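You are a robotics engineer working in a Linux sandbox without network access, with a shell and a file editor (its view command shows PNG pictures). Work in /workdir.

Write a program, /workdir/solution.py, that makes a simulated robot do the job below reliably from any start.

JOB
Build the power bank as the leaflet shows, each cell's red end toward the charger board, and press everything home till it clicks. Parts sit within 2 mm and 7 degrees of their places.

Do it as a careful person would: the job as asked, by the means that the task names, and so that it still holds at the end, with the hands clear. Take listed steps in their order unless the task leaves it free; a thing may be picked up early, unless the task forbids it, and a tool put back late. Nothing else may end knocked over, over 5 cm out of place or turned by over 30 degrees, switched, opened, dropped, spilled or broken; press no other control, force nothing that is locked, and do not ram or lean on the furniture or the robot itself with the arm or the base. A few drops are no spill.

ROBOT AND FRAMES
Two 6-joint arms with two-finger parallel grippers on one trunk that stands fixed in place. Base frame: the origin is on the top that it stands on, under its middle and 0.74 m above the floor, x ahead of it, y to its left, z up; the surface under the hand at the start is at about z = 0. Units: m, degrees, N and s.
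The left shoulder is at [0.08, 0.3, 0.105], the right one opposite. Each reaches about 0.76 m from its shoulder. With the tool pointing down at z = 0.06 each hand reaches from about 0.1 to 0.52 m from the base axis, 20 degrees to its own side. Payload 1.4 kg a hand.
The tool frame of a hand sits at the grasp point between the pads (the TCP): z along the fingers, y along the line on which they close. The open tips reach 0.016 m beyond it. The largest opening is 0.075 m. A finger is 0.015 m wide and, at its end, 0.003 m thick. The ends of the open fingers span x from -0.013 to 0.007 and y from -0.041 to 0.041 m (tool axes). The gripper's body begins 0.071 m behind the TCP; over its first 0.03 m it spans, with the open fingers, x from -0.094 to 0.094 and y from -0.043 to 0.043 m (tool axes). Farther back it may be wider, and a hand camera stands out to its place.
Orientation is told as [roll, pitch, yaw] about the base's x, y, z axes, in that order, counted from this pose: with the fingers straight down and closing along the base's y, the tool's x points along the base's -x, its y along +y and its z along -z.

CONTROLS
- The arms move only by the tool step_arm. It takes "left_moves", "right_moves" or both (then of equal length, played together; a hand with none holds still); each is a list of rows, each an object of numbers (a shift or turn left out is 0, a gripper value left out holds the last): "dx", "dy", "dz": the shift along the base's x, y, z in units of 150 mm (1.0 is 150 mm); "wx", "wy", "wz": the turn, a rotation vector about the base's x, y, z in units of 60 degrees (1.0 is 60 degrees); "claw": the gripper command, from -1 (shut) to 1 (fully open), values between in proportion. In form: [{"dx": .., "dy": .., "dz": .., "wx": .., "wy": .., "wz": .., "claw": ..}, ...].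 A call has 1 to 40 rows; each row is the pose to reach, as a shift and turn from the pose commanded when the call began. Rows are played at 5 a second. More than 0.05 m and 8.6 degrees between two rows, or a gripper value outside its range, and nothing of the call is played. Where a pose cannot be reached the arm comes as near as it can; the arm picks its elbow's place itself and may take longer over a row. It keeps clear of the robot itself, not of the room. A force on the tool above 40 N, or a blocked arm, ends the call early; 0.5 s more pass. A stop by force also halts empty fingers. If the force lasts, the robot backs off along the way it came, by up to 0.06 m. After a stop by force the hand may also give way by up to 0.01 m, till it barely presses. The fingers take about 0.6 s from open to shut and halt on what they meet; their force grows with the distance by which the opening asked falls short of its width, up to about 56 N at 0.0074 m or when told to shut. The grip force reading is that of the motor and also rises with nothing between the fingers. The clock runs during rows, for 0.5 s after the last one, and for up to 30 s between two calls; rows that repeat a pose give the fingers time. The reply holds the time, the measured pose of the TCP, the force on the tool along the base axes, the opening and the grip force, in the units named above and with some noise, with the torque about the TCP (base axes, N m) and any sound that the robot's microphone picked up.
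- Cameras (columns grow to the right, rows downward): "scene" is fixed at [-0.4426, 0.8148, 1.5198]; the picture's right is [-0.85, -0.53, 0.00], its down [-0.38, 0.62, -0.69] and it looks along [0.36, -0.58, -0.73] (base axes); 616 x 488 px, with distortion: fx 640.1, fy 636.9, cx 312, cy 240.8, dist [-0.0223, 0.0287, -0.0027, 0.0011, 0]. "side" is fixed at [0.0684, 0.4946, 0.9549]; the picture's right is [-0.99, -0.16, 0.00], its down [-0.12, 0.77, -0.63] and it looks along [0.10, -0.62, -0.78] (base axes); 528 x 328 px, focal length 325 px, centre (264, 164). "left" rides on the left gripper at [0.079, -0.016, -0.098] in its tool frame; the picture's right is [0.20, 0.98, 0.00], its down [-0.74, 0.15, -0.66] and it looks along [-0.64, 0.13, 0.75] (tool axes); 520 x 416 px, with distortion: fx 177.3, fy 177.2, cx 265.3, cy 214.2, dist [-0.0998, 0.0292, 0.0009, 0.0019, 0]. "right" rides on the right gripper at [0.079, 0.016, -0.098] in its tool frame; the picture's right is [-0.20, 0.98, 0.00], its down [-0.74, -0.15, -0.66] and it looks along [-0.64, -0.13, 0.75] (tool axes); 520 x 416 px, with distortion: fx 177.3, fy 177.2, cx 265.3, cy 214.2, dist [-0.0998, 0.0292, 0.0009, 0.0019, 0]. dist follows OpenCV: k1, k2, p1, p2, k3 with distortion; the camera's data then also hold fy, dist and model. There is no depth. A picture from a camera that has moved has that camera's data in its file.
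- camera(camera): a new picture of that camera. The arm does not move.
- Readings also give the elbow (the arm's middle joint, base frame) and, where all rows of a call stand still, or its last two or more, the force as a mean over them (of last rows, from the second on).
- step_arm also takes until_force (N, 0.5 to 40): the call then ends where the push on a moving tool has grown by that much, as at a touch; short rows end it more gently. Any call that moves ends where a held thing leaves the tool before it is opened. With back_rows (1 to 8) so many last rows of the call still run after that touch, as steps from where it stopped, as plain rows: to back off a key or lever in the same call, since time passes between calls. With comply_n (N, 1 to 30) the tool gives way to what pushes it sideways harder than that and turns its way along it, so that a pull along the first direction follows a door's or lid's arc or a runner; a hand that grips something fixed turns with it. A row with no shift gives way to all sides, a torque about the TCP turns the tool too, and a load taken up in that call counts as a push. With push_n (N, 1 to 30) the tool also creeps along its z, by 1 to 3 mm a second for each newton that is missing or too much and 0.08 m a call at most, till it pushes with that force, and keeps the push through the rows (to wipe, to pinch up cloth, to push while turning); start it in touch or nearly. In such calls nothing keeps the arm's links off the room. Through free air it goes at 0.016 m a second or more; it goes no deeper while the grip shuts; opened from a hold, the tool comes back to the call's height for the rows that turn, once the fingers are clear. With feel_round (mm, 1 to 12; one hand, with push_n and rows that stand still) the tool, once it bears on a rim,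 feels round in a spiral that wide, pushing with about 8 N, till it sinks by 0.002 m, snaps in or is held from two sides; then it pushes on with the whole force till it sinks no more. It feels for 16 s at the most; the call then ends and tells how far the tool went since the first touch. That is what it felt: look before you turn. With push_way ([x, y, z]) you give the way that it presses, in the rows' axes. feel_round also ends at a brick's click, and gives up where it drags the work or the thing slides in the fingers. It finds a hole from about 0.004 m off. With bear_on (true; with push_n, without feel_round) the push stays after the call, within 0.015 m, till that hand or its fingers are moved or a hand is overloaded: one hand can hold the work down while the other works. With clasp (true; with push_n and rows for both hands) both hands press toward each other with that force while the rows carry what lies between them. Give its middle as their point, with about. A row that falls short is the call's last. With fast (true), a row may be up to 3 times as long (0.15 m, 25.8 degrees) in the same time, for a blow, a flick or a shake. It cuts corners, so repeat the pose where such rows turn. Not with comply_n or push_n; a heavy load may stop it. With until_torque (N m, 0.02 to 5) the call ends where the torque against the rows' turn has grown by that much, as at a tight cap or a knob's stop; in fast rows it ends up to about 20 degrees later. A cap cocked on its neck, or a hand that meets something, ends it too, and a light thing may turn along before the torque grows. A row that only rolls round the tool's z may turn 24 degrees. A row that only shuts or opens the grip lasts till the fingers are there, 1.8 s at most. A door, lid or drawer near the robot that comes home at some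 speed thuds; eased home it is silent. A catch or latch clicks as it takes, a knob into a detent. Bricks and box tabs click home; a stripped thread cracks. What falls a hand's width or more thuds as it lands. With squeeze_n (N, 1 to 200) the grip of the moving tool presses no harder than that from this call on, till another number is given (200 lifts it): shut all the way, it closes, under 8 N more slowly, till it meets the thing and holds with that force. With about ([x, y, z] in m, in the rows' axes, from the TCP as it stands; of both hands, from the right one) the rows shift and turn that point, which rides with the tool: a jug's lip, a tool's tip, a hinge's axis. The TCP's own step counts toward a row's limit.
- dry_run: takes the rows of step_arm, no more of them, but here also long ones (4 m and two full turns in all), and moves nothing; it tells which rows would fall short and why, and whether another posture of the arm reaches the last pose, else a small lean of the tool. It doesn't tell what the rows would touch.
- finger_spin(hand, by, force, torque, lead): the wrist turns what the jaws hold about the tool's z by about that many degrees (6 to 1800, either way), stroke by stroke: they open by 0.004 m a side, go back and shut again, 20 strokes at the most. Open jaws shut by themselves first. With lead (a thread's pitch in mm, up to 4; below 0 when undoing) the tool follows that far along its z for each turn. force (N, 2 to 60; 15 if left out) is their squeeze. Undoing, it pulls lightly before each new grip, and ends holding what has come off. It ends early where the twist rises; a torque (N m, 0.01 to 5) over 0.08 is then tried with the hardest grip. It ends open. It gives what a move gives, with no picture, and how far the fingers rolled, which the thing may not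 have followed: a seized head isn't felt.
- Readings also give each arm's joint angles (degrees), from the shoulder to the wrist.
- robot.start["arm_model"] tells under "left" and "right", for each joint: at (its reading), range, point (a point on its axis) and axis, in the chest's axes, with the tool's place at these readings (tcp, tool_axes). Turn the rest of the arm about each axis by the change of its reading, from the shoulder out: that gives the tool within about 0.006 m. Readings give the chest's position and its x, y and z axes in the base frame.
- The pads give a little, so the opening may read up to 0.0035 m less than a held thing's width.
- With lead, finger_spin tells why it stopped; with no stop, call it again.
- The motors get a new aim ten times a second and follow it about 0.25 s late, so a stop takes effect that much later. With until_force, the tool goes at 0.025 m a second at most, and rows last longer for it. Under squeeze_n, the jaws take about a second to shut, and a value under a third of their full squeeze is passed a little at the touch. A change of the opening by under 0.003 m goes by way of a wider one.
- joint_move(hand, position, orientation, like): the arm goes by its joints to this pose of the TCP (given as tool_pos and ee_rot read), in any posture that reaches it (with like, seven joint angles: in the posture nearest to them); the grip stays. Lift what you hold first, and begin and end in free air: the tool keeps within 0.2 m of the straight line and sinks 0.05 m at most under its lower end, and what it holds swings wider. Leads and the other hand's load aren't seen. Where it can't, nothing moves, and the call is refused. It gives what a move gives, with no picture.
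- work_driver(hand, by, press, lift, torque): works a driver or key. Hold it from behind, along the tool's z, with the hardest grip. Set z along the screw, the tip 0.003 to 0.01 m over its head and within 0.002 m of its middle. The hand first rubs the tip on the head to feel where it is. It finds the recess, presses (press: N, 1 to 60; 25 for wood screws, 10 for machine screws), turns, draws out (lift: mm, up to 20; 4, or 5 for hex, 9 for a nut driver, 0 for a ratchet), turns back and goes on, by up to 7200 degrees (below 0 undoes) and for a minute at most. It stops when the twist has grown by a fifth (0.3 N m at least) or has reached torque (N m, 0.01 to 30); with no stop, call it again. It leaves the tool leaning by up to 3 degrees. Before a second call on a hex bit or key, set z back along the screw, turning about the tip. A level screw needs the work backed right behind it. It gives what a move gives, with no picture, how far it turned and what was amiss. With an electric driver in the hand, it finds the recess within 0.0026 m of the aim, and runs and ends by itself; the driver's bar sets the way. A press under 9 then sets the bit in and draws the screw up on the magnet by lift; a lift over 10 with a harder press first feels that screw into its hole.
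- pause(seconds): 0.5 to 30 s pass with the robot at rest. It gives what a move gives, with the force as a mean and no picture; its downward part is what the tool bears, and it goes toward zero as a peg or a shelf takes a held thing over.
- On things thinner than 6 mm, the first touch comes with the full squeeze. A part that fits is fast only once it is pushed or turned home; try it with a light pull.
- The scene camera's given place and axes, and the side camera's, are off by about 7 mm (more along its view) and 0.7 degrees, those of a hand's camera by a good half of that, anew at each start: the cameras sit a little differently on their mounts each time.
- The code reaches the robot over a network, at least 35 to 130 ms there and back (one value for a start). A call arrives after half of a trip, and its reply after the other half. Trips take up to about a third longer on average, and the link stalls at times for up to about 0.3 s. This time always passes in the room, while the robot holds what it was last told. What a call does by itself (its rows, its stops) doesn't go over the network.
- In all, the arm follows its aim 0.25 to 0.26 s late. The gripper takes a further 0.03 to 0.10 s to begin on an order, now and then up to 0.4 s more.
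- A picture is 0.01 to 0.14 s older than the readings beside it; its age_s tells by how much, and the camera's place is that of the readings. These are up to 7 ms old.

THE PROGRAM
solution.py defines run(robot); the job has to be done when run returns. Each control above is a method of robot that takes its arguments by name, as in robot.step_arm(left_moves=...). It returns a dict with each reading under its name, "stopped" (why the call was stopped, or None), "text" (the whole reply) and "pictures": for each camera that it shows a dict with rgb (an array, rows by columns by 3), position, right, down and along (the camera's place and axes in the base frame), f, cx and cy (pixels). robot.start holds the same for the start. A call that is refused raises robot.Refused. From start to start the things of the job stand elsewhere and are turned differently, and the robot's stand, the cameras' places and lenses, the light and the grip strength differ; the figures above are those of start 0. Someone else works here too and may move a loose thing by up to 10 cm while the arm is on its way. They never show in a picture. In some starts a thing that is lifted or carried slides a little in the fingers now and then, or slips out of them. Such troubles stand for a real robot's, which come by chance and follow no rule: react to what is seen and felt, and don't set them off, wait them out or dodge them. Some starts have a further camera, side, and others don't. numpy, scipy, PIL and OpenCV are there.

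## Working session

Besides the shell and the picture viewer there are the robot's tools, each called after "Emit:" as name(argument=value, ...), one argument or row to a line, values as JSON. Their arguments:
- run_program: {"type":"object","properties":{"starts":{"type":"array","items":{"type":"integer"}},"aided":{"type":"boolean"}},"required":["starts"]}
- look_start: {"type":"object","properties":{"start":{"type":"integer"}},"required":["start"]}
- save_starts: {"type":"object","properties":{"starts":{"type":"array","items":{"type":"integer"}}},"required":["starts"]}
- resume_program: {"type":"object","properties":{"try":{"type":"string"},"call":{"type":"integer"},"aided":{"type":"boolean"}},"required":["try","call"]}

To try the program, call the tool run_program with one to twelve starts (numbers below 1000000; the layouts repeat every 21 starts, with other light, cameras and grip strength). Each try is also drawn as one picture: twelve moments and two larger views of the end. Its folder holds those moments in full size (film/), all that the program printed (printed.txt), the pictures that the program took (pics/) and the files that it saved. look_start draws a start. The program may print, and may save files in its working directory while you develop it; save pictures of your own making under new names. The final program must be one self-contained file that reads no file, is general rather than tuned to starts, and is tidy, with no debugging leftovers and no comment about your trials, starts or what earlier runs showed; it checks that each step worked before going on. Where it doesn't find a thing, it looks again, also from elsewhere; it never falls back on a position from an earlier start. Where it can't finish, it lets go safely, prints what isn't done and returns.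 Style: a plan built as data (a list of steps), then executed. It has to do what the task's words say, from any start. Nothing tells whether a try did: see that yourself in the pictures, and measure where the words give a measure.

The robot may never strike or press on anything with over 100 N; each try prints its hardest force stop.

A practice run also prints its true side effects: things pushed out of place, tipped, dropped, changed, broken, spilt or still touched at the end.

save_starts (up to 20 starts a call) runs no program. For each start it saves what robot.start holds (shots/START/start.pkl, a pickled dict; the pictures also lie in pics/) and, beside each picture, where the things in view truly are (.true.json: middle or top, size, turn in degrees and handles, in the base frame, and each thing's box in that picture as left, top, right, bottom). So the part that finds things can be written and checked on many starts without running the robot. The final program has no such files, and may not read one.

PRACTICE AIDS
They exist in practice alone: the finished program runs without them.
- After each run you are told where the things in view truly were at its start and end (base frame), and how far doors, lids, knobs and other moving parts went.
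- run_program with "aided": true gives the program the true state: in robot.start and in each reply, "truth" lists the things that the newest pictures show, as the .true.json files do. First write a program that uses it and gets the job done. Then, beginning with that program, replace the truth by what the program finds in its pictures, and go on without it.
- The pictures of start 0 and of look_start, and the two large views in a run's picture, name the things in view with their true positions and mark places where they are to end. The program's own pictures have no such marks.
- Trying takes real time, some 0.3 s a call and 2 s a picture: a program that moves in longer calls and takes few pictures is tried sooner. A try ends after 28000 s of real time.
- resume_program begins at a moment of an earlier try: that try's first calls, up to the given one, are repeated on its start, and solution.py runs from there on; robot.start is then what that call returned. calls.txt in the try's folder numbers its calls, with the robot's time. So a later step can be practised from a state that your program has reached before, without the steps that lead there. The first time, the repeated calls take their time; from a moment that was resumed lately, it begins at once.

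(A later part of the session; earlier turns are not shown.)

Emit:
run_program(
  starts=[52,55,57,59,62,66,63,47,48,53,54,46],
  aided=true,
)

```text
start 52: the program ran to its end; ended at 5985 s after 2602 calls; force stops 0; side effects: none; picture: runs/039_start52/film.png
truly, at the start (base frame, m): white bank shell middle [0.272, -0.325, 0.012], turned -98.0 degrees; red contact strip middle [0.348, -0.13, 0.014], turned 0.0 degrees; yellow contact strip middle [0.394, -0.13, 0.014], turned 0.0 degrees; black contact strip middle [0.44, -0.13, 0.014], turned 0.0 degrees; charger board middle [0.262, -0.105, 0.018], turned -90.0 degrees; level display middle [0.133, -0.277, 0.008], turned -156.0 degrees; blue button cap middle [0.411, -0.05, 0.008], turned -76.0 degrees; round green cell middle [0.177, -0.408, 0.009], turned 60.0 degrees; round green cell middle [0.112, -0.582, 0.009], turned -13.0 degrees; round green cell middle [0.284, -0.207, 0.009], turned 1.0 degrees; round green cell middle [0.474, -0.639, 0.009], turned 179.0 degrees; round green cell middle [0.272, -0.505, 0.015], turned -136.0 degrees; round green cell middle [0.485, -0.329, 0.009], turned -111.0 degrees; orange cell strap middle [0.269, -0.676, 0.013], turned -67.0 degrees; orange cell strap middle [0.361, -0.636, 0.013], turned -67.0 degrees; blue bank lid middle [0.402, -0.313, 0.019], turned -90.0 degrees
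truly, at the end (base frame, m): white bank shell middle [0.269, -0.322, 0.012], turned -98.0 degrees; red contact strip middle [0.277, -0.266, 0.012], turned -98.0 degrees; yellow contact strip middle [0.174, -0.524, 0.002], turned 33.0 degrees; black contact strip middle [0.258, -0.405, 0.012], turned -98.0 degrees; charger board middle [0.279, -0.249, 0.013], turned -98.0 degrees; level display middle [0.132, -0.477, 0.007], turned 15.0 degrees; blue button cap middle [0.267, -0.253, 0.02], turned -70.0 degrees; round green cell middle [0.272, -0.301, 0.013], turned -98.0 degrees; round green cell middle [0.25, -0.298, 0.013], turned -98.0 degrees; round green cell middle [0.263, -0.37, 0.013], turned -98.0 degrees; round green cell middle [0.474, -0.639, 0.009], turned 179.0 degrees; round green cell middle [0.294, -0.304, 0.013], turned -98.0 degrees; round green cell middle [0.241, -0.367, 0.013], turned -98.0 degrees; orange cell strap middle [0.269, -0.676, 0.013], turned -67.0 degrees; orange cell strap middle [0.361, -0.636, 0.013], turned -67.0 degrees; blue bank lid middle [0.402, -0.313, 0.019], turned -90.0 degrees
button cap: the held thing left the tool
display: the held thing left the tool
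display: the grip on the display failed
display: the display has moved
display: a pose is out of reach
display: the grip on the display failed
display: no display was found that can be reached
display: no display was found that can be reached
yellow strip: the held thing left the tool
yellow strip: stopped in row 6 (right hand): the held thing left the tool; the commanded pose is now the measured one
yellow strip: stopped in row 5 (right hand): the held thing left the tool; the commanded pose is now the measured one
yellow strip: the yellow strip cannot be turned to suit its seat
yellow strip: stopped in row 4 (right hand): the held thing left the tool; the commanded pose is now the measured one
yellow strip: the yellow strip cannot be turned to suit its seat
yellow strip: the yellow strip cannot be turned to suit its seat
yellow strip: the yellow strip cannot be turned to suit its seat
yellow strip: the yellow strip cannot be turned to suit its seat
yellow strip: the yellow strip cannot be turned to suit its seat
yellow strip: the yellow strip cannot be turned to suit its seat
yellow strip: the yellow strip cannot be turned to suit its seat
middle cell of the first row: the held thing left the tool
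middle cell of the first row: stopped in row 3 (right hand): the held thing left the tool; the commanded pose is now the measured one
right cell of the first row: the held thing left the tool
middle cell of the second row: the held thing left the tool
~~^^^^^^^^^^^^^^^
  File "/workdir/w/hook.py", line 141, in travel
    _travel(s,pose,opening)
    ~~~~~~~^^^^^^^^^^^^^^^^
  File "/workdir/w/bank.py", line 1483, in travel
    self.arm.play(self.way(pose, opening), opening)
    ~~~~~~~~~~~~~^^^^^^^^^^^^^^^^^^^^^^^^^^^^^^^^^^
  File "/workdir/w/bank.py", line 850, in play
    reply = self.robot.step_arm(right_moves=self.rows(some, opening), **options)
  File "/workdir/w/hook.py", line 10, in step_arm
    if s.n>LIMIT[0]: raise RuntimeError('too many calls')
                     ^^^^^^^^^^^^^^^^^^^^^^^^^^^^^^^^^^^^
RuntimeError: too many calls

calls 2602 sim 5983 real 11788 cpu 7480

start 55: the program ran to its end; ended at 2171 s after 1381 calls; force stops 0; side effects: none; picture: runs/039_start55/film.png
truly, at the start (base frame, m): white bank shell middle [0.283, -0.328, 0.012], turned -91.0 degrees; red contact strip middle [0.295, -0.105, 0.014], turned -3.0 degrees; yellow contact strip middle [0.341, -0.108, 0.014], turned -3.0 degrees; black contact strip middle [0.387, -0.11, 0.014], turned -3.0 degrees; charger board middle [0.21, -0.076, 0.018], turned -93.0 degrees; level display middle [0.467, -0.174, 0.008], turned -168.0 degrees; blue button cap middle [0.269, -0.064, 0.013], turned 83.0 degrees; round green cell middle [0.191, -0.313, 0.009], turned 24.0 degrees; round green cell middle [0.237, -0.47, 0.014], turned 33.0 degrees; round green cell middle [0.208, -0.688, 0.009], turned -17.0 degrees; round green cell middle [0.481, -0.649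, 0.009], turned 89.0 degrees; round green cell middle [0.353, -0.692, 0.009], turned 98.0 degrees; round green cell middle [0.29, -0.663, 0.009], turned -175.0 degrees; orange cell strap middle [0.254, -0.604, 0.013], turned -89.0 degrees; orange cell strap middle [0.354, -0.602, 0.013], turned -89.0 degrees; blue bank lid middle [0.393, -0.314, 0.019], turned -80.0 degrees
truly, at the end (base frame, m): white bank shell middle [0.286, -0.333, 0.012], turned -86.0 degrees; red contact strip middle [0.282, -0.278, 0.012], turned -86.0 degrees; yellow contact strip middle [0.287, -0.347, 0.012], turned -86.0 degrees; black contact strip middle [0.291, -0.417, 0.012], turned -86.0 degrees; charger board middle [0.281, -0.26, 0.013], turned -86.0 degrees; level display middle [0.284, -0.26, 0.017], turned 93.0 degrees; blue button cap middle [0.27, -0.266, 0.02], turned 44.0 degrees; round green cell middle [0.284, -0.312, 0.013], turned -86.0 degrees; round green cell middle [0.263, -0.314, 0.013], turned -87.0 degrees; round green cell middle [0.289, -0.382, 0.013], turned -86.0 degrees; round green cell middle [0.306, -0.311, 0.013], turned -86.0 degrees; round green cell middle [0.311, -0.381, 0.012], turned -86.0 degrees; orange cell strap middle [0.289, -0.382, 0.021], turned -87.0 degrees; blue bank lid middle [0.286, -0.333, 0.024], turned -86.0 degrees; teal back cover middle [0.42, 0.24, 0.018], turned -90.0 degrees; blue parts rest middle [0.42, 0.24, 0.01], turned -90.0 degrees
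charger board: the held thing left the tool
display: the held thing left the tool
middle cell of the first row: stopped in row 18 (right hand): the held thing left the tool; the commanded pose is now the measured one
right cell of the first row: the held thing left the tool
right cell of the first row: the cell does not go in
left cell of the first row: the held thing left the tool
middle cell of the second row: the held thing left the tool
right cell of the second row: no cell is to be seen within reach
left cell of the second row: the held thing left the tool
left cell of the second row: no cell is to be seen within reach
left cell of the second row: no cell is to be seen within reach
left cell of the second row: no cell is to be seen within reach
second strap: the held thing left the tool
second strap: the strap does not go in
lid: the held thing left the tool
calls 1381 sim 2171 real 2470 cpu 559

start 57: the program ran to its end; ended at 574 s after 254 calls; force stops 0; side effects: none; picture: runs/039_start57/film.png
truly, at the start (base frame, m): white bank shell middle [0.29, -0.206, 0.012], turned -89.0 degrees; red contact strip middle [0.339, -0.027, 0.014], turned 3.0 degrees; yellow contact strip middle [0.385, -0.025, 0.014], turned 3.0 degrees; black contact strip middle [0.431, -0.022, 0.014], turned 3.0 degrees; charger board middle [0.251, -0.007, 0.018], turned -87.0 degrees; level display middle [0.194, -0.151, 0.008], turned -171.0 degrees; blue button cap middle [0.473, -0.053, 0.008], turned 88.0 degrees; round green cell middle [0.17, -0.569, 0.009], turned 134.0 degrees; round green cell middle [0.155, -0.05, 0.009], turned 82.0 degrees; round green cell middle [0.311, -0.322, 0.009], turned -145.0 degrees; round green cell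 middle [0.192, -0.31, 0.009], turned -151.0 degrees; round green cell middle [0.491, -0.402, 0.009], turned 110.0 degrees; round green cell middle [0.489, -0.52, 0.009], turned -102.0 degrees; orange cell strap middle [0.271, -0.546, 0.013], turned -110.0 degrees; orange cell strap middle [0.366, -0.579, 0.013], turned -110.0 degrees; blue bank lid middle [0.415, -0.217, 0.019], turned -112.0 degrees
truly, at the end (base frame, m): white bank shell middle [0.288, -0.205, 0.012], turned -88.0 degrees; red contact strip middle [0.339, -0.027, 0.014], turned 3.0 degrees; yellow contact strip middle [0.385, -0.025, 0.014], turned 3.0 degrees; black contact strip middle [0.431, -0.022, 0.014], turned 3.0 degrees; charger board middle [0.286, -0.132, 0.013], turned -89.0 degrees; level display middle [0.194, -0.151, 0.008], turned -171.0 degrees; blue button cap middle [0.209, -0.505, 0.004], turned -59.0 degrees; round green cell middle [0.17, -0.569, 0.009], turned 134.0 degrees; round green cell middle [0.155, -0.05, 0.009], turned 82.0 degrees; round green cell middle [0.311, -0.322, 0.009], turned -145.0 degrees; round green cell middle [0.192, -0.31, 0.009], turned -151.0 degrees; round green cell middle [0.491, -0.402, 0.009], turned 110.0 degrees; round green cell middle [0.489, -0.52, 0.009], turned -102.0 degrees; orange cell strap middle [0.271, -0.546, 0.013], turned -110.0 degrees; orange cell strap middle [0.366, -0.579, 0.013], turned -110.0 degrees; blue bank lid middle [0.415, -0.217, 0.019], turned -112.0 degrees
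charger board: the held thing left the tool
button cap: the held thing left the tool
button cap: there is no room to lay the cap down
button cap: there is no room to lay the cap down
button cap: there is no room to lay the cap down
button cap: there is no room to lay the cap down
button cap: there is no room to lay the cap down
button cap: there is no room to lay the cap down
button cap: there is no room to lay the cap down
button cap: there is no room to lay the cap down
button cap: there is no room to lay the cap down
button cap: there is no room to lay the cap down
button cap: there is no room to lay the cap down
calls 254 sim 574 real 1261 cpu 250

start 59: the program ran to its end; ended at 775 s after 424 calls; force stops 0; side effects: none; picture: runs/039_start59/film.png
truly, at the start (base frame, m): white bank shell middle [0.266, -0.328, 0.012], turned -82.0 degrees; red contact strip middle [0.337, -0.143, 0.014], turned -4.0 degrees; yellow contact strip middle [0.383, -0.147, 0.014], turned -4.0 degrees; black contact strip middle [0.429, -0.15, 0.014], turned -4.0 degrees; charger board middle [0.253, -0.112, 0.018], turned -94.0 degrees; level display middle [0.301, -0.041, 0.008], turned 9.0 degrees; blue button cap middle [0.428, -0.031, 0.008], turned -155.0 degrees; round green cell middle [0.477, -0.489, 0.012], turned -128.0 degrees; round green cell middle [0.147, -0.424, 0.009], turned -89.0 degrees; round green cell middle [0.39, -0.476, 0.016], turned -33.0 degrees; round green cell middle [0.169, -0.34, 0.009], turned -142.0 degrees; round green cell middle [0.493, -0.59, 0.009], turned 94.0 degrees; round green cell middle [0.133, -0.519, 0.009], turned -65.0 degrees; orange cell strap middle [0.307, -0.644, 0.013], turned -92.0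 degrees; orange cell strap middle [0.407, -0.647, 0.013], turned -92.0 degrees; blue bank lid middle [0.392, -0.332, 0.019], turned -98.0 degrees
truly, at the end (base frame, m): white bank shell middle [0.266, -0.328, 0.012], turned -82.0 degrees; red contact strip middle [0.337, -0.143, 0.014], turned -4.0 degrees; yellow contact strip middle [0.383, -0.147, 0.014], turned -4.0 degrees; black contact strip middle [0.429, -0.15, 0.014], turned -4.0 degrees; charger board middle [0.255, -0.255, 0.011], turned 98.0 degrees; level display middle [0.301, -0.041, 0.008], turned 9.0 degrees; blue button cap middle [-0.024, -0.534, 0.004], turned 82.0 degrees; round green cell middle [0.477, -0.489, 0.012], turned -128.0 degrees; round green cell middle [0.147, -0.424, 0.009], turned -89.0 degrees; round green cell middle [0.39, -0.476, 0.016], turned -33.0 degrees; round green cell middle [0.169, -0.34, 0.009], turned -142.0 degrees; round green cell middle [0.493, -0.59, 0.009], turned 94.0 degrees; round green cell middle [0.133, -0.519, 0.009], turned -65.0 degrees; orange cell strap middle [0.307, -0.644, 0.013], turned -92.0 degrees; orange cell strap middle [0.407, -0.647, 0.013], turned -92.0 degrees; blue bank lid middle [0.392, -0.332, 0.019], turned -98.0 degrees
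charger board: the held thing left the tool
charger board: no board is to be seen within reach
charger board: no board is to be seen within reach
charger board: no board is to be seen within reach
button cap: the held thing left the tool
button cap: the cap has fallen onto a seat
button cap: there is no room to lay the cap down
button cap: there is no room to lay the cap down
button cap: there is no room to lay the cap down
button cap: there is no room to lay the cap down
button cap: there is no room to lay the cap down
button cap: there is no room to lay the cap down
button cap: there is no room to lay the cap down
button cap: there is no room to lay the cap down
calls 424 sim 775 real 1543 cpu 336

start 62: the program ran to its end; ended at 974 s after 667 calls; force stops 0; side effects: none; picture: runs/039_start62/film.png
truly, at the start (base frame, m): white bank shell middle [0.211, -0.249, 0.012], turned 106.0 degrees; red contact strip middle [0.293, -0.031, 0.014], turned 1.0 degrees; yellow contact strip middle [0.339, -0.03, 0.014], turned 1.0 degrees; black contact strip middle [0.385, -0.029, 0.014], turned 1.0 degrees; charger board middle [0.207, -0.007, 0.018], turned -89.0 degrees; level display middle [0.472, -0.052, 0.008], turned 118.0 degrees; blue button cap middle [0.366, -0.342, 0.008], turned 69.0 degrees; round green cell middle [0.502, -0.497, 0.009], turned 105.0 degrees; round green cell middle [0.232, -0.431, 0.014], turned 178.0 degrees; round green cell middle [0.11, -0.501, 0.009], turned 83.0 degrees; round green cell middle [0.336, -0.593, 0.009], turned 132.0 degrees; round green cell middle [0.309, -0.306, 0.009], turned -66.0 degrees; round green cell middle [0.478, -0.302, 0.009], turned 107.0 degrees; orange cell strap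 middle [0.237, -0.519, 0.013], turned -92.0 degrees; orange cell strap middle [0.337, -0.522, 0.013], turned -92.0 degrees; blue bank lid middle [0.4, -0.226, 0.019], turned -92.0 degrees
truly, at the end (base frame, m): white bank shell middle [0.224, -0.218, 0.012], turned 88.0 degrees; red contact strip middle [0.293, -0.031, 0.014], turned 1.0 degrees; yellow contact strip middle [0.339, -0.03, 0.014], turned 1.0 degrees; black contact strip middle [0.385, -0.029, 0.014], turned 1.0 degrees; charger board middle [0.222, -0.291, 0.013], turned 88.0 degrees; level display middle [0.317, -0.234, 0.008], turned 103.0 degrees; blue button cap middle [0.217, -0.291, 0.013], turned 50.0 degrees; round green cell middle [0.502, -0.497, 0.009], turned 105.0 degrees; round green cell middle [0.232, -0.431, 0.014], turned 178.0 degrees; round green cell middle [0.11, -0.501, 0.009], turned 83.0 degrees; round green cell middle [0.336, -0.593, 0.009], turned 132.0 degrees; round green cell middle [0.309, -0.306, 0.009], turned -66.0 degrees; round green cell middle [0.478, -0.302, 0.009], turned 107.0 degrees; orange cell strap middle [0.237, -0.519, 0.013], turned -92.0 degrees; orange cell strap middle [0.337, -0.522, 0.013], turned -92.0 degrees; blue bank lid middle [0.4, -0.226, 0.019], turned -92.0 degrees
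button cap: the held thing left the tool
button cap: no cap is to be seen within reach
button cap: no cap is to be seen within reach
button cap: no cap is to be seen within reach
display: the display does not go in
display: the display does not go in
display: the display does not go in
display: the display does not go in
display: the display does not go in
display: the display does not go in
display: the display does not go in
display: the display does not go in
display: the display does not go in
display: the display does not go in
display: the display does not go in
display: the display does not go in
calls 667 sim 973 real 1335 cpu 169

start 66: the program ran to its end; ended at 1472 s after 1045 calls; force stops 0; side effects: none; picture: runs/039_start66/film.png
truly, at the start (base frame, m): white bank shell middle [0.277, -0.269, 0.012], turned -93.0 degrees; red contact strip middle [0.372, -0.088, 0.014], turned -3.0 degrees; yellow contact strip middle [0.418, -0.09, 0.014], turned -3.0 degrees; black contact strip middle [0.464, -0.092, 0.014], turned -3.0 degrees; charger board middle [0.287, -0.058, 0.018], turned -93.0 degrees; level display middle [0.171, -0.196, 0.008], turned -69.0 degrees; blue button cap middle [0.487, -0.37, 0.008], turned -4.0 degrees; round green cell middle [0.094, -0.557, 0.009], turned 144.0 degrees; round green cell middle [0.13, -0.381, 0.009], turned 90.0 degrees; round green cell middle [0.353, -0.549, 0.014], turned -155.0 degrees; round green cell middle [0.416, -0.503, 0.014], turned -7.0 degrees; round green cell middle [0.188, -0.672, 0.009], turned 12.0 degrees; round green cell middle [0.435, -0.622, 0.009], turned 137.0 degrees; orange cell strap middle [0.257, -0.611, 0.013], turned -93.0 degrees; orange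 cell strap middle [0.357, -0.616, 0.013], turned -93.0 degrees; blue bank lid middle [0.413, -0.32, 0.019], turned -83.0 degrees
truly, at the end (base frame, m): white bank shell middle [0.276, -0.269, 0.012], turned -92.0 degrees; red contact strip middle [0.278, -0.213, 0.012], turned -92.0 degrees; yellow contact strip middle [0.275, -0.283, 0.012], turned -92.0 degrees; black contact strip middle [0.273, -0.353, 0.012], turned -92.0 degrees; charger board middle [0.279, -0.195, 0.013], turned -92.0 degrees; level display middle [0.282, -0.195, 0.017], turned -92.0 degrees; blue button cap middle [0.268, -0.2, 0.02], turned 22.0 degrees; round green cell middle [0.274, -0.318, 0.013], turned -92.0 degrees; round green cell middle [0.299, -0.249, 0.013], turned -92.0 degrees; round green cell middle [0.252, -0.317, 0.013], turned -92.0 degrees; round green cell middle [0.255, -0.247, 0.013], turned -92.0 degrees; round green cell middle [0.296, -0.318, 0.013], turned -92.0 degrees; round green cell middle [0.277, -0.248, 0.013], turned -92.0 degrees; orange cell strap middle [0.274, -0.318, 0.021], turned -93.0 degrees; orange cell strap middle [0.277, -0.248, 0.021], turned -93.0 degrees; blue bank lid middle [0.345, -0.278, 0.004], turned -93.0 degrees
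display: the held thing left the tool
middle cell of the second row: stopped in row 9 (right hand): the held thing left the tool; the commanded pose is now the measured one
left cell of the second row: the held thing left the tool
left cell of the second row: the cell has fallen onto a seat
first strap: the held thing left the tool
lid: the held thing left the tool
lid: no lid is to be seen within reach
lid: no lid is to be seen within reach
lid: no lid is to be seen within reach
calls 1045 sim 1472 real 1635 cpu 194

start 63: the program ran to its end; ended at 724 s after 365 calls; force stops 0; side effects: none; picture: runs/039_start63/film.png
truly, at the start (base frame, m): white bank shell middle [0.074, -0.51, 0.012], turned -72.0 degrees; red contact strip middle [0.348, -0.13, 0.014], turned 0.0 degrees; yellow contact strip middle [0.394, -0.13, 0.014], turned 0.0 degrees; black contact strip middle [0.44, -0.13, 0.014], turned 0.0 degrees; charger board middle [0.262, -0.105, 0.018], turned -90.0 degrees; level display middle [0.151, -0.166, 0.008], turned -163.0 degrees; blue button cap middle [0.545, -0.113, 0.008], turned -172.0 degrees; round green cell middle [0.27, -0.403, 0.009], turned 147.0 degrees; round green cell middle [0.206, -0.309, 0.009], turned 144.0 degrees; round green cell middle [0.383, -0.472, 0.014], turned 108.0 degrees; round green cell middle [0.276, -0.266, 0.009], turned -79.0 degrees; round green cell middle [0.189, -0.379, 0.009], turned 141.0 degrees; round green cell middle [0.504, -0.622, 0.009], turned 11.0 degrees; orange cell strap middle [0.2, -0.623, 0.013], turned -89.0 degrees; orange cell strap middle [0.3, -0.621, 0.013], turned -89.0 degrees; blue bank lid middle [0.394, -0.313, 0.019], turned -89.0 degrees
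truly, at the end (base frame, m): white bank shell middle [0.071, -0.524, 0.012], turned -1.0 degrees; red contact strip middle [0.348, -0.13, 0.014], turned 0.0 degrees; yellow contact strip middle [0.394, -0.13, 0.014], turned 0.0 degrees; black contact strip middle [0.44, -0.13, 0.014], turned 0.0 degrees; charger board middle [0.166, -0.526, 0.019], turned -106.0 degrees; level display middle [0.151, -0.166, 0.008], turned -163.0 degrees; blue button cap middle [0.321, -0.256, 0.004], turned 16.0 degrees; round green cell middle [0.31, -0.371, 0.009], turned 50.0 degrees; round green cell middle [0.206, -0.309, 0.009], turned 144.0 degrees; round green cell middle [0.383, -0.472, 0.014], turned 108.0 degrees; round green cell middle [0.277, -0.266, 0.009], turned -79.0 degrees; round green cell middle [0.189, -0.379, 0.009], turned 141.0 degrees; round green cell middle [0.504, -0.622, 0.009], turned 11.0 degrees; orange cell strap middle [0.2, -0.623, 0.013], turned -89.0 degrees; orange cell strap middle [0.3, -0.621, 0.013], turned -89.0 degrees; blue bank lid middle [0.394, -0.313, 0.019], turned -89.0 degrees
charger board: the held thing left the tool
charger board: no board is to be seen within reach
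charger board: no board is to be seen within reach
charger board: no board is to be seen within reach
button cap: the cap has moved
button cap: the held thing left the tool
button cap: there is no room to lay the cap down
button cap: there is no room to lay the cap down
button cap: there is no room to lay the cap down
button cap: there is no room to lay the cap down
button cap: there is no room to lay the cap down
button cap: there is no room to lay the cap down
button cap: there is no room to lay the cap down
button cap: there is no room to lay the cap down
button cap: there is no room to lay the cap down
button cap: there is no room to lay the cap down
calls 365 sim 724 real 1473 cpu 311

start 47: the program ran to its end; ended at 1432 s after 968 calls; force stops 0; side effects: none; picture: runs/039_start47/film.png
truly, at the start (base frame, m): white bank shell middle [0.293, -0.294, 0.012], turned -91.0 degrees; red contact strip middle [0.385, -0.104, 0.014], turned 11.0 degrees; yellow contact strip middle [0.43, -0.095, 0.014], turned 11.0 degrees; black contact strip middle [0.475, -0.086, 0.014], turned 11.0 degrees; charger board middle [0.296, -0.096, 0.018], turned -79.0 degrees; level display middle [0.138, -0.313, 0.008], turned -127.0 degrees; round green cell middle [0.192, -0.414, 0.009], turned 164.0 degrees; round green cell middle [0.383, -0.485, 0.014], turned -81.0 degrees; round green cell middle [0.095, -0.458, 0.009], turned 130.0 degrees; round green cell middle [0.179, -0.251, 0.009], turned -123.0 degrees; round green cell middle [0.27, -0.7, 0.009], turned -165.0 degrees; round green cell middle [0.479, -0.605, 0.009], turned 91.0 degrees; orange cell strap middle [0.17, -0.617, 0.013], turned -101.0 degrees; orange cell strap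 middle [0.268, -0.635, 0.013], turned -101.0 degrees; blue bank lid middle [0.407, -0.325, 0.019], turned -98.0 degrees; teal back cover middle [0.42, 0.24, 0.018], turned -90.0 degrees
truly, at the end (base frame, m): white bank shell middle [0.292, -0.293, 0.012], turned -90.0 degrees; red contact strip middle [0.292, -0.237, 0.012], turned -90.0 degrees; yellow contact strip middle [0.292, -0.307, 0.012], turned -89.0 degrees; black contact strip middle [0.293, -0.377, 0.012], turned -90.0 degrees; charger board middle [0.292, -0.219, 0.013], turned -89.0 degrees; level display middle [0.295, -0.219, 0.017], turned -90.0 degrees; blue button cap middle [0.28, -0.225, 0.02], turned 44.0 degrees; round green cell middle [0.314, -0.272, 0.013], turned -90.0 degrees; round green cell middle [0.27, -0.272, 0.013], turned -90.0 degrees; round green cell middle [0.292, -0.272, 0.013], turned -90.0 degrees; round green cell middle [0.27, -0.342, 0.013], turned -90.0 degrees; round green cell middle [0.314, -0.342, 0.013], turned -90.0 degrees; orange cell strap middle [0.292, -0.272, 0.021], turned -90.0 degrees; blue bank lid middle [0.292, -0.293, 0.024], turned -90.0 degrees; teal back cover middle [0.42, 0.24, 0.018], turned -90.0 degrees; blue parts rest middle [0.42, 0.24, 0.01], turned -90.0 degrees
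yellow strip: the held thing left the tool
right cell of the first row: the held thing left the tool
left cell of the second row: the held thing left the tool
left cell of the second row: the cell has fallen onto a seat
second strap: the held thing left the tool
lid: stopped in row 8 (right hand): the held thing left the tool; the commanded pose is now the measured one
calls 968 sim 1432 real 1612 cpu 183

start 48: the program ran to its end; ended at 704 s after 398 calls; force stops 0; side effects: none; picture: runs/039_start48/film.png
truly, at the start (base frame, m): white bank shell middle [0.241, -0.18, 0.012], turned -157.0 degrees; red contact strip middle [0.348, -0.03, 0.014], turned 0.0 degrees; yellow contact strip middle [0.394, -0.03, 0.014], turned 0.0 degrees; black contact strip middle [0.44, -0.03, 0.014], turned 0.0 degrees; charger board middle [0.262, -0.005, 0.018], turned -90.0 degrees; level display middle [0.185, -0.275, 0.008], turned -110.0 degrees; blue button cap middle [0.168, 0.02, 0.008], turned -20.0 degrees; round green cell middle [0.23, -0.316, 0.009], turned 7.0 degrees; round green cell middle [0.265, -0.276, 0.009], turned -175.0 degrees; round green cell middle [0.378, -0.584, 0.009], turned 136.0 degrees; round green cell middle [0.287, -0.411, 0.016], turned -73.0 degrees; round green cell middle [0.4, -0.41, 0.014], turned 90.0 degrees; round green cell middle [0.5, -0.466, 0.009], turned 52.0 degrees; orange cell strap middle [0.182, -0.525, 0.013], turned -99.0 degrees; orange cell strap middle [0.281, -0.54, 0.013], turned -99.0 degrees; blue bank lid middle [0.405, -0.207, 0.019], turned -92.0 degrees
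truly, at the end (base frame, m): white bank shell middle [0.212, -0.169, 0.012], turned 165.0 degrees; red contact strip middle [0.347, -0.032, 0.014], turned 1.0 degrees; yellow contact strip middle [0.393, -0.031, 0.014], turned 1.0 degrees; black contact strip middle [0.439, -0.03, 0.014], turned 1.0 degrees; charger board middle [0.281, -0.187, 0.016], turned 163.0 degrees; level display middle [0.185, -0.275, 0.008], turned -110.0 degrees; round green cell middle [0.23, -0.316, 0.009], turned 7.0 degrees; round green cell middle [0.265, -0.276, 0.009], turned -175.0 degrees; round green cell middle [0.378, -0.584, 0.009], turned 136.0 degrees; round green cell middle [0.287, -0.411, 0.016], turned -73.0 degrees; round green cell middle [0.4, -0.41, 0.014], turned 90.0 degrees; round green cell middle [0.5, -0.466, 0.009], turned 52.0 degrees; orange cell strap middle [0.182, -0.525, 0.013], turned -99.0 degrees; orange cell strap middle [0.281, -0.54, 0.013], turned -99.0 degrees; blue bank lid middle [0.405, -0.207, 0.019], turned -92.0 degrees; teal back cover middle [0.42, 0.34, 0.018], turned -90.0 degrees
charger board: the held thing left the tool
charger board: no board is to be seen within reach
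charger board: no board is to be seen within reach
charger board: no board is to be seen within reach
button cap: the cap has moved
button cap: the held thing left the tool
button cap: there is no room to lay the cap down
button cap: there is no room to lay the cap down
button cap: there is no room to lay the cap down
button cap: there is no room to lay the cap down
button cap: there is no room to lay the cap down
button cap: there is no room to lay the cap down
button cap: there is no room to lay the cap down
button cap: there is no room to lay the cap down
button cap: there is no room to lay the cap down
button cap: there is no room to lay the cap down
calls 398 sim 704 real 1365 cpu 269

start 53: the program ran to its end; ended at 678 s after 415 calls; force stops 0; side effects: none; picture: runs/039_start53/film.png
truly, at the start (base frame, m): white bank shell middle [0.239, -0.223, 0.012], turned -63.0 degrees; red contact strip middle [0.319, -0.026, 0.014], turned 1.0 degrees; yellow contact strip middle [0.365, -0.026, 0.014], turned 1.0 degrees; black contact strip middle [0.411, -0.025, 0.014], turned 1.0 degrees; charger board middle [0.232, -0.003, 0.018], turned -89.0 degrees; level display middle [0.493, -0.225, 0.008], turned -41.0 degrees; blue button cap middle [0.148, -0.24, 0.008], turned -93.0 degrees; round green cell middle [0.346, -0.595, 0.009], turned -136.0 degrees; round green cell middle [0.424, -0.377, 0.014], turned 9.0 degrees; round green cell middle [0.139, -0.559, 0.009], turned 40.0 degrees; round green cell middle [0.337, -0.275, 0.009], turned -86.0 degrees; round green cell middle [0.423, -0.433, 0.014], turned 128.0 degrees; round green cell middle [0.444, -0.543, 0.009], turned -77.0 degrees; orange cell strap middle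 [0.251, -0.522, 0.013], turned -85.0 degrees; orange cell strap middle [0.35, -0.513, 0.013], turned -85.0 degrees; blue bank lid middle [0.405, -0.23, 0.019], turned -90.0 degrees
truly, at the end (base frame, m): white bank shell middle [0.236, -0.223, 0.012], turned -62.0 degrees; red contact strip middle [0.319, -0.026, 0.014], turned 1.0 degrees; yellow contact strip middle [0.365, -0.026, 0.014], turned 1.0 degrees; black contact strip middle [0.411, -0.025, 0.014], turned 1.0 degrees; charger board middle [0.203, -0.161, 0.017], turned -64.0 degrees; level display middle [0.493, -0.225, 0.008], turned -41.0 degrees; blue button cap middle [0.194, -0.167, 0.026], turned -37.0 degrees; round green cell middle [0.346, -0.595, 0.009], turned -136.0 degrees; round green cell middle [0.424, -0.377, 0.014], turned 9.0 degrees; round green cell middle [0.139, -0.559, 0.009], turned 40.0 degrees; round green cell middle [0.337, -0.275, 0.009], turned -86.0 degrees; round green cell middle [0.423, -0.433, 0.014], turned 128.0 degrees; round green cell middle [0.444, -0.543, 0.009], turned -77.0 degrees; orange cell strap middle [0.251, -0.522, 0.013], turned -85.0 degrees; orange cell strap middle [0.35, -0.513, 0.013], turned -85.0 degrees; blue bank lid middle [0.405, -0.23, 0.019], turned -90.0 degrees
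button cap: the cap does not go in
button cap: the cap is not where it was gripped
button cap: the cap or the shell has moved
button cap: there is no room to lay the cap down
button cap: there is no room to lay the cap down
button cap: there is no room to lay the cap down
button cap: there is no room to lay the cap down
button cap: there is no room to lay the cap down
button cap: there is no room to lay the cap down
calls 415 sim 678 real 1173 cpu 178

start 54: the program ran to its end; ended at 1422 s after 957 calls; force stops 0; side effects: none; picture: runs/039_start54/film.png
truly, at the start (base frame, m): white bank shell middle [0.286, -0.251, 0.012], turned -81.0 degrees; red contact strip middle [0.36, -0.076, 0.014], turned -3.0 degrees; yellow contact strip middle [0.406, -0.078, 0.014], turned -3.0 degrees; black contact strip middle [0.452, -0.08, 0.014], turned -3.0 degrees; charger board middle [0.276, -0.046, 0.018], turned -93.0 degrees; level display middle [0.38, -0.15, 0.008], turned -166.0 degrees; blue button cap middle [0.337, -0.088, 0.013], turned 157.0 degrees; round green cell middle [0.299, -0.641, 0.009], turned 11.0 degrees; round green cell middle [0.295, -0.455, 0.014], turned 84.0 degrees; round green cell middle [0.476, -0.305, 0.009], turned -95.0 degrees; round green cell middle [0.141, -0.465, 0.009], turned 168.0 degrees; round green cell middle [0.177, -0.337, 0.009], turned -68.0 degrees; round green cell middle [0.441, -0.504, 0.016], turned 83.0 degrees; orange cell strap middle [0.199, -0.576, 0.013], turned -89.0 degrees; orange cell strap middle [0.299, -0.574, 0.013], turned -89.0 degrees; blue bank lid middle [0.401, -0.282, 0.019], turned -86.0 degrees
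truly, at the end (base frame, m): white bank shell middle [0.286, -0.241, 0.012], turned -81.0 degrees; red contact strip middle [0.277, -0.186, 0.012], turned -81.0 degrees; yellow contact strip middle [0.288, -0.255, 0.012], turned -81.0 degrees; black contact strip middle [0.298, -0.325, 0.012], turned -81.0 degrees; charger board middle [0.275, -0.169, 0.013], turned -82.0 degrees; level display middle [0.277, -0.168, 0.017], turned 98.0 degrees; blue button cap middle [0.264, -0.176, 0.02], turned -154.0 degrees; round green cell middle [0.304, -0.217, 0.013], turned -81.0 degrees; round green cell middle [0.271, -0.293, 0.013], turned -81.0 degrees; round green cell middle [0.261, -0.224, 0.013], turned -81.0 degrees; round green cell middle [0.293, -0.29, 0.013], turned -81.0 degrees; round green cell middle [0.315, -0.286, 0.013], turned -81.0 degrees; orange cell strap middle [0.282, -0.221, 0.021], turned -81.0 degrees; orange cell strap middle [0.293, -0.29, 0.021], turned -81.0 degrees; blue bank lid middle [0.286, -0.241, 0.024], turned -81.0 degrees; teal back cover middle [0.42, 0.29, 0.018], turned -90.0 degrees
charger board: the held thing left the tool
charger board: the board has fallen onto a seat
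left cell of the first row: the held thing left the tool
middle cell of the second row: the held thing left the tool
left cell of the second row: no cell is to be seen within reach
lid: the held thing left the tool
lid: the lid has fallen onto a seat
calls 957 sim 1422 real 1603 cpu 190

start 46: the program ran to its end; ended at 793 s after 441 calls; force stops 0; side effects: none; picture: runs/039_start46/film.png
truly, at the start (base frame, m): white bank shell middle [0.28, -0.32, 0.012], turned -90.0 degrees; red contact strip middle [0.32, -0.115, 0.014], turned -3.0 degrees; yellow contact strip middle [0.366, -0.117, 0.014], turned -3.0 degrees; black contact strip middle [0.412, -0.12, 0.014], turned -3.0 degrees; charger board middle [0.236, -0.086, 0.018], turned -93.0 degrees; level display middle [0.145, -0.237, 0.008], turned -154.0 degrees; round green cell middle [0.346, -0.541, 0.014], turned -59.0 degrees; round green cell middle [0.15, -0.597, 0.009], turned -33.0 degrees; round green cell middle [0.139, -0.423, 0.009], turned -158.0 degrees; round green cell middle [0.142, -0.504, 0.009], turned -101.0 degrees; round green cell middle [0.456, -0.628, 0.009], turned 88.0 degrees; round green cell middle [0.426, -0.537, 0.014], turned 130.0 degrees; orange cell strap middle [0.271, -0.62, 0.013], turned -93.0 degrees; orange cell strap middle [0.371, -0.626, 0.013], turned -93.0 degrees; blue bank lid middle [0.373, -0.343, 0.019], turned -91.0 degrees; teal back cover middle [0.42, 0.24, 0.018], turned -90.0 degrees
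truly, at the end (base frame, m): white bank shell middle [0.277, -0.302, 0.012], turned -99.0 degrees; red contact strip middle [0.32, -0.115, 0.014], turned -3.0 degrees; yellow contact strip middle [0.366, -0.117, 0.014], turned -3.0 degrees; black contact strip middle [0.412, -0.12, 0.014], turned -3.0 degrees; charger board middle [0.289, -0.23, 0.013], turned -99.0 degrees; level display middle [0.022, -0.55, 0.007], turned -17.0 degrees; blue button cap middle [0.277, -0.233, 0.02], turned -58.0 degrees; round green cell middle [0.346, -0.541, 0.014], turned -59.0 degrees; round green cell middle [0.15, -0.597, 0.009], turned -33.0 degrees; round green cell middle [0.139, -0.423, 0.009], turned -158.0 degrees; round green cell middle [0.054, -0.452, 0.009], turned 166.0 degrees; round green cell middle [0.456, -0.628, 0.009], turned 88.0 degrees; round green cell middle [0.426, -0.537, 0.014], turned 130.0 degrees; orange cell strap middle [0.271, -0.62, 0.013], turned -93.0 degrees; orange cell strap middle [0.371, -0.626, 0.013], turned -93.0 degrees; blue bank lid middle [0.373, -0.343, 0.019], turned -91.0 degrees
button cap: the held thing left the tool
button cap: the cap has fallen onto a seat
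display: the held thing left the tool
display: no display was found that can be reached
display: the grip on the display failed
display: the display has moved
display: there is no room to lay the display down
display: there is no room to lay the display down
display: there is no room to lay the display down
display: there is no room to lay the display down
display: there is no room to lay the display down
calls 441 sim 793 real 1453 cpu 280
```

```bash
cd /workdir; ls; ls w; wc -l src/*.py
```

```text
pics
runs
shots
solution.py
src
start0
w
__pycache__
a.png
a1.png
b.png
b1.png
b9.png
ba.py
ba_board.py
ba_fing.py
ba_fing2.py
ba_shell.py
bank.py
base.py
board_views.pkl
cmp.py
data.py
dev.py
e1.py
e2.py
e3.py
ed.py
fit_shell.py
held.py
hook.py
jfit.py
kcal.py
lay.py
lg.sh
mk.sh
o1.py
o2.py
o3.py
p1.py
p2.py
p50.py
p51.py
p52.py
p53.py
p54.py
p55.py
p56.py
p57.py
plantest.py
real.py
sc0.png
sc1.png
sc2.png
sc3.png
shapefit.py
shell_006_start12.pkl
shell_006_start13.pkl
shell_006_start5.pkl
shell_views.pkl
show.py
sol_drop.py
sol_explore.py
src_035
src_036
src_038
sum.py
t1.py
t10.py
t11.py
t12.py
t13.py
t14.py
t15.py
t16.py
t17.py
t18.py
t19.py
t2.py
t20.py
t21.py
t22.py
t23.py
t24.py
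t25.py
t3.py
t4.py
t40.py
t41.py
t42.py
t43.py
t44.py
t45.py
t46.py
t47.py
t48.py
t49.py
t5.py
t50.py
t6.py
t60.py
t61.py
t62.py
t63.py
t7.py
t8.py
t9.py
util.py
vis0.py
   147 src/a_geom.py
   258 src/b_shapes.py
   266 src/c_vision.py
   226 src/d_arm.py
   164 src/e_kit.py
   123 src/f_room.py
   159 src/g_grips.py
   383 src/h_bench.py
   402 src/i_work.py
    47 src/j_plan.py
  2175 total
```

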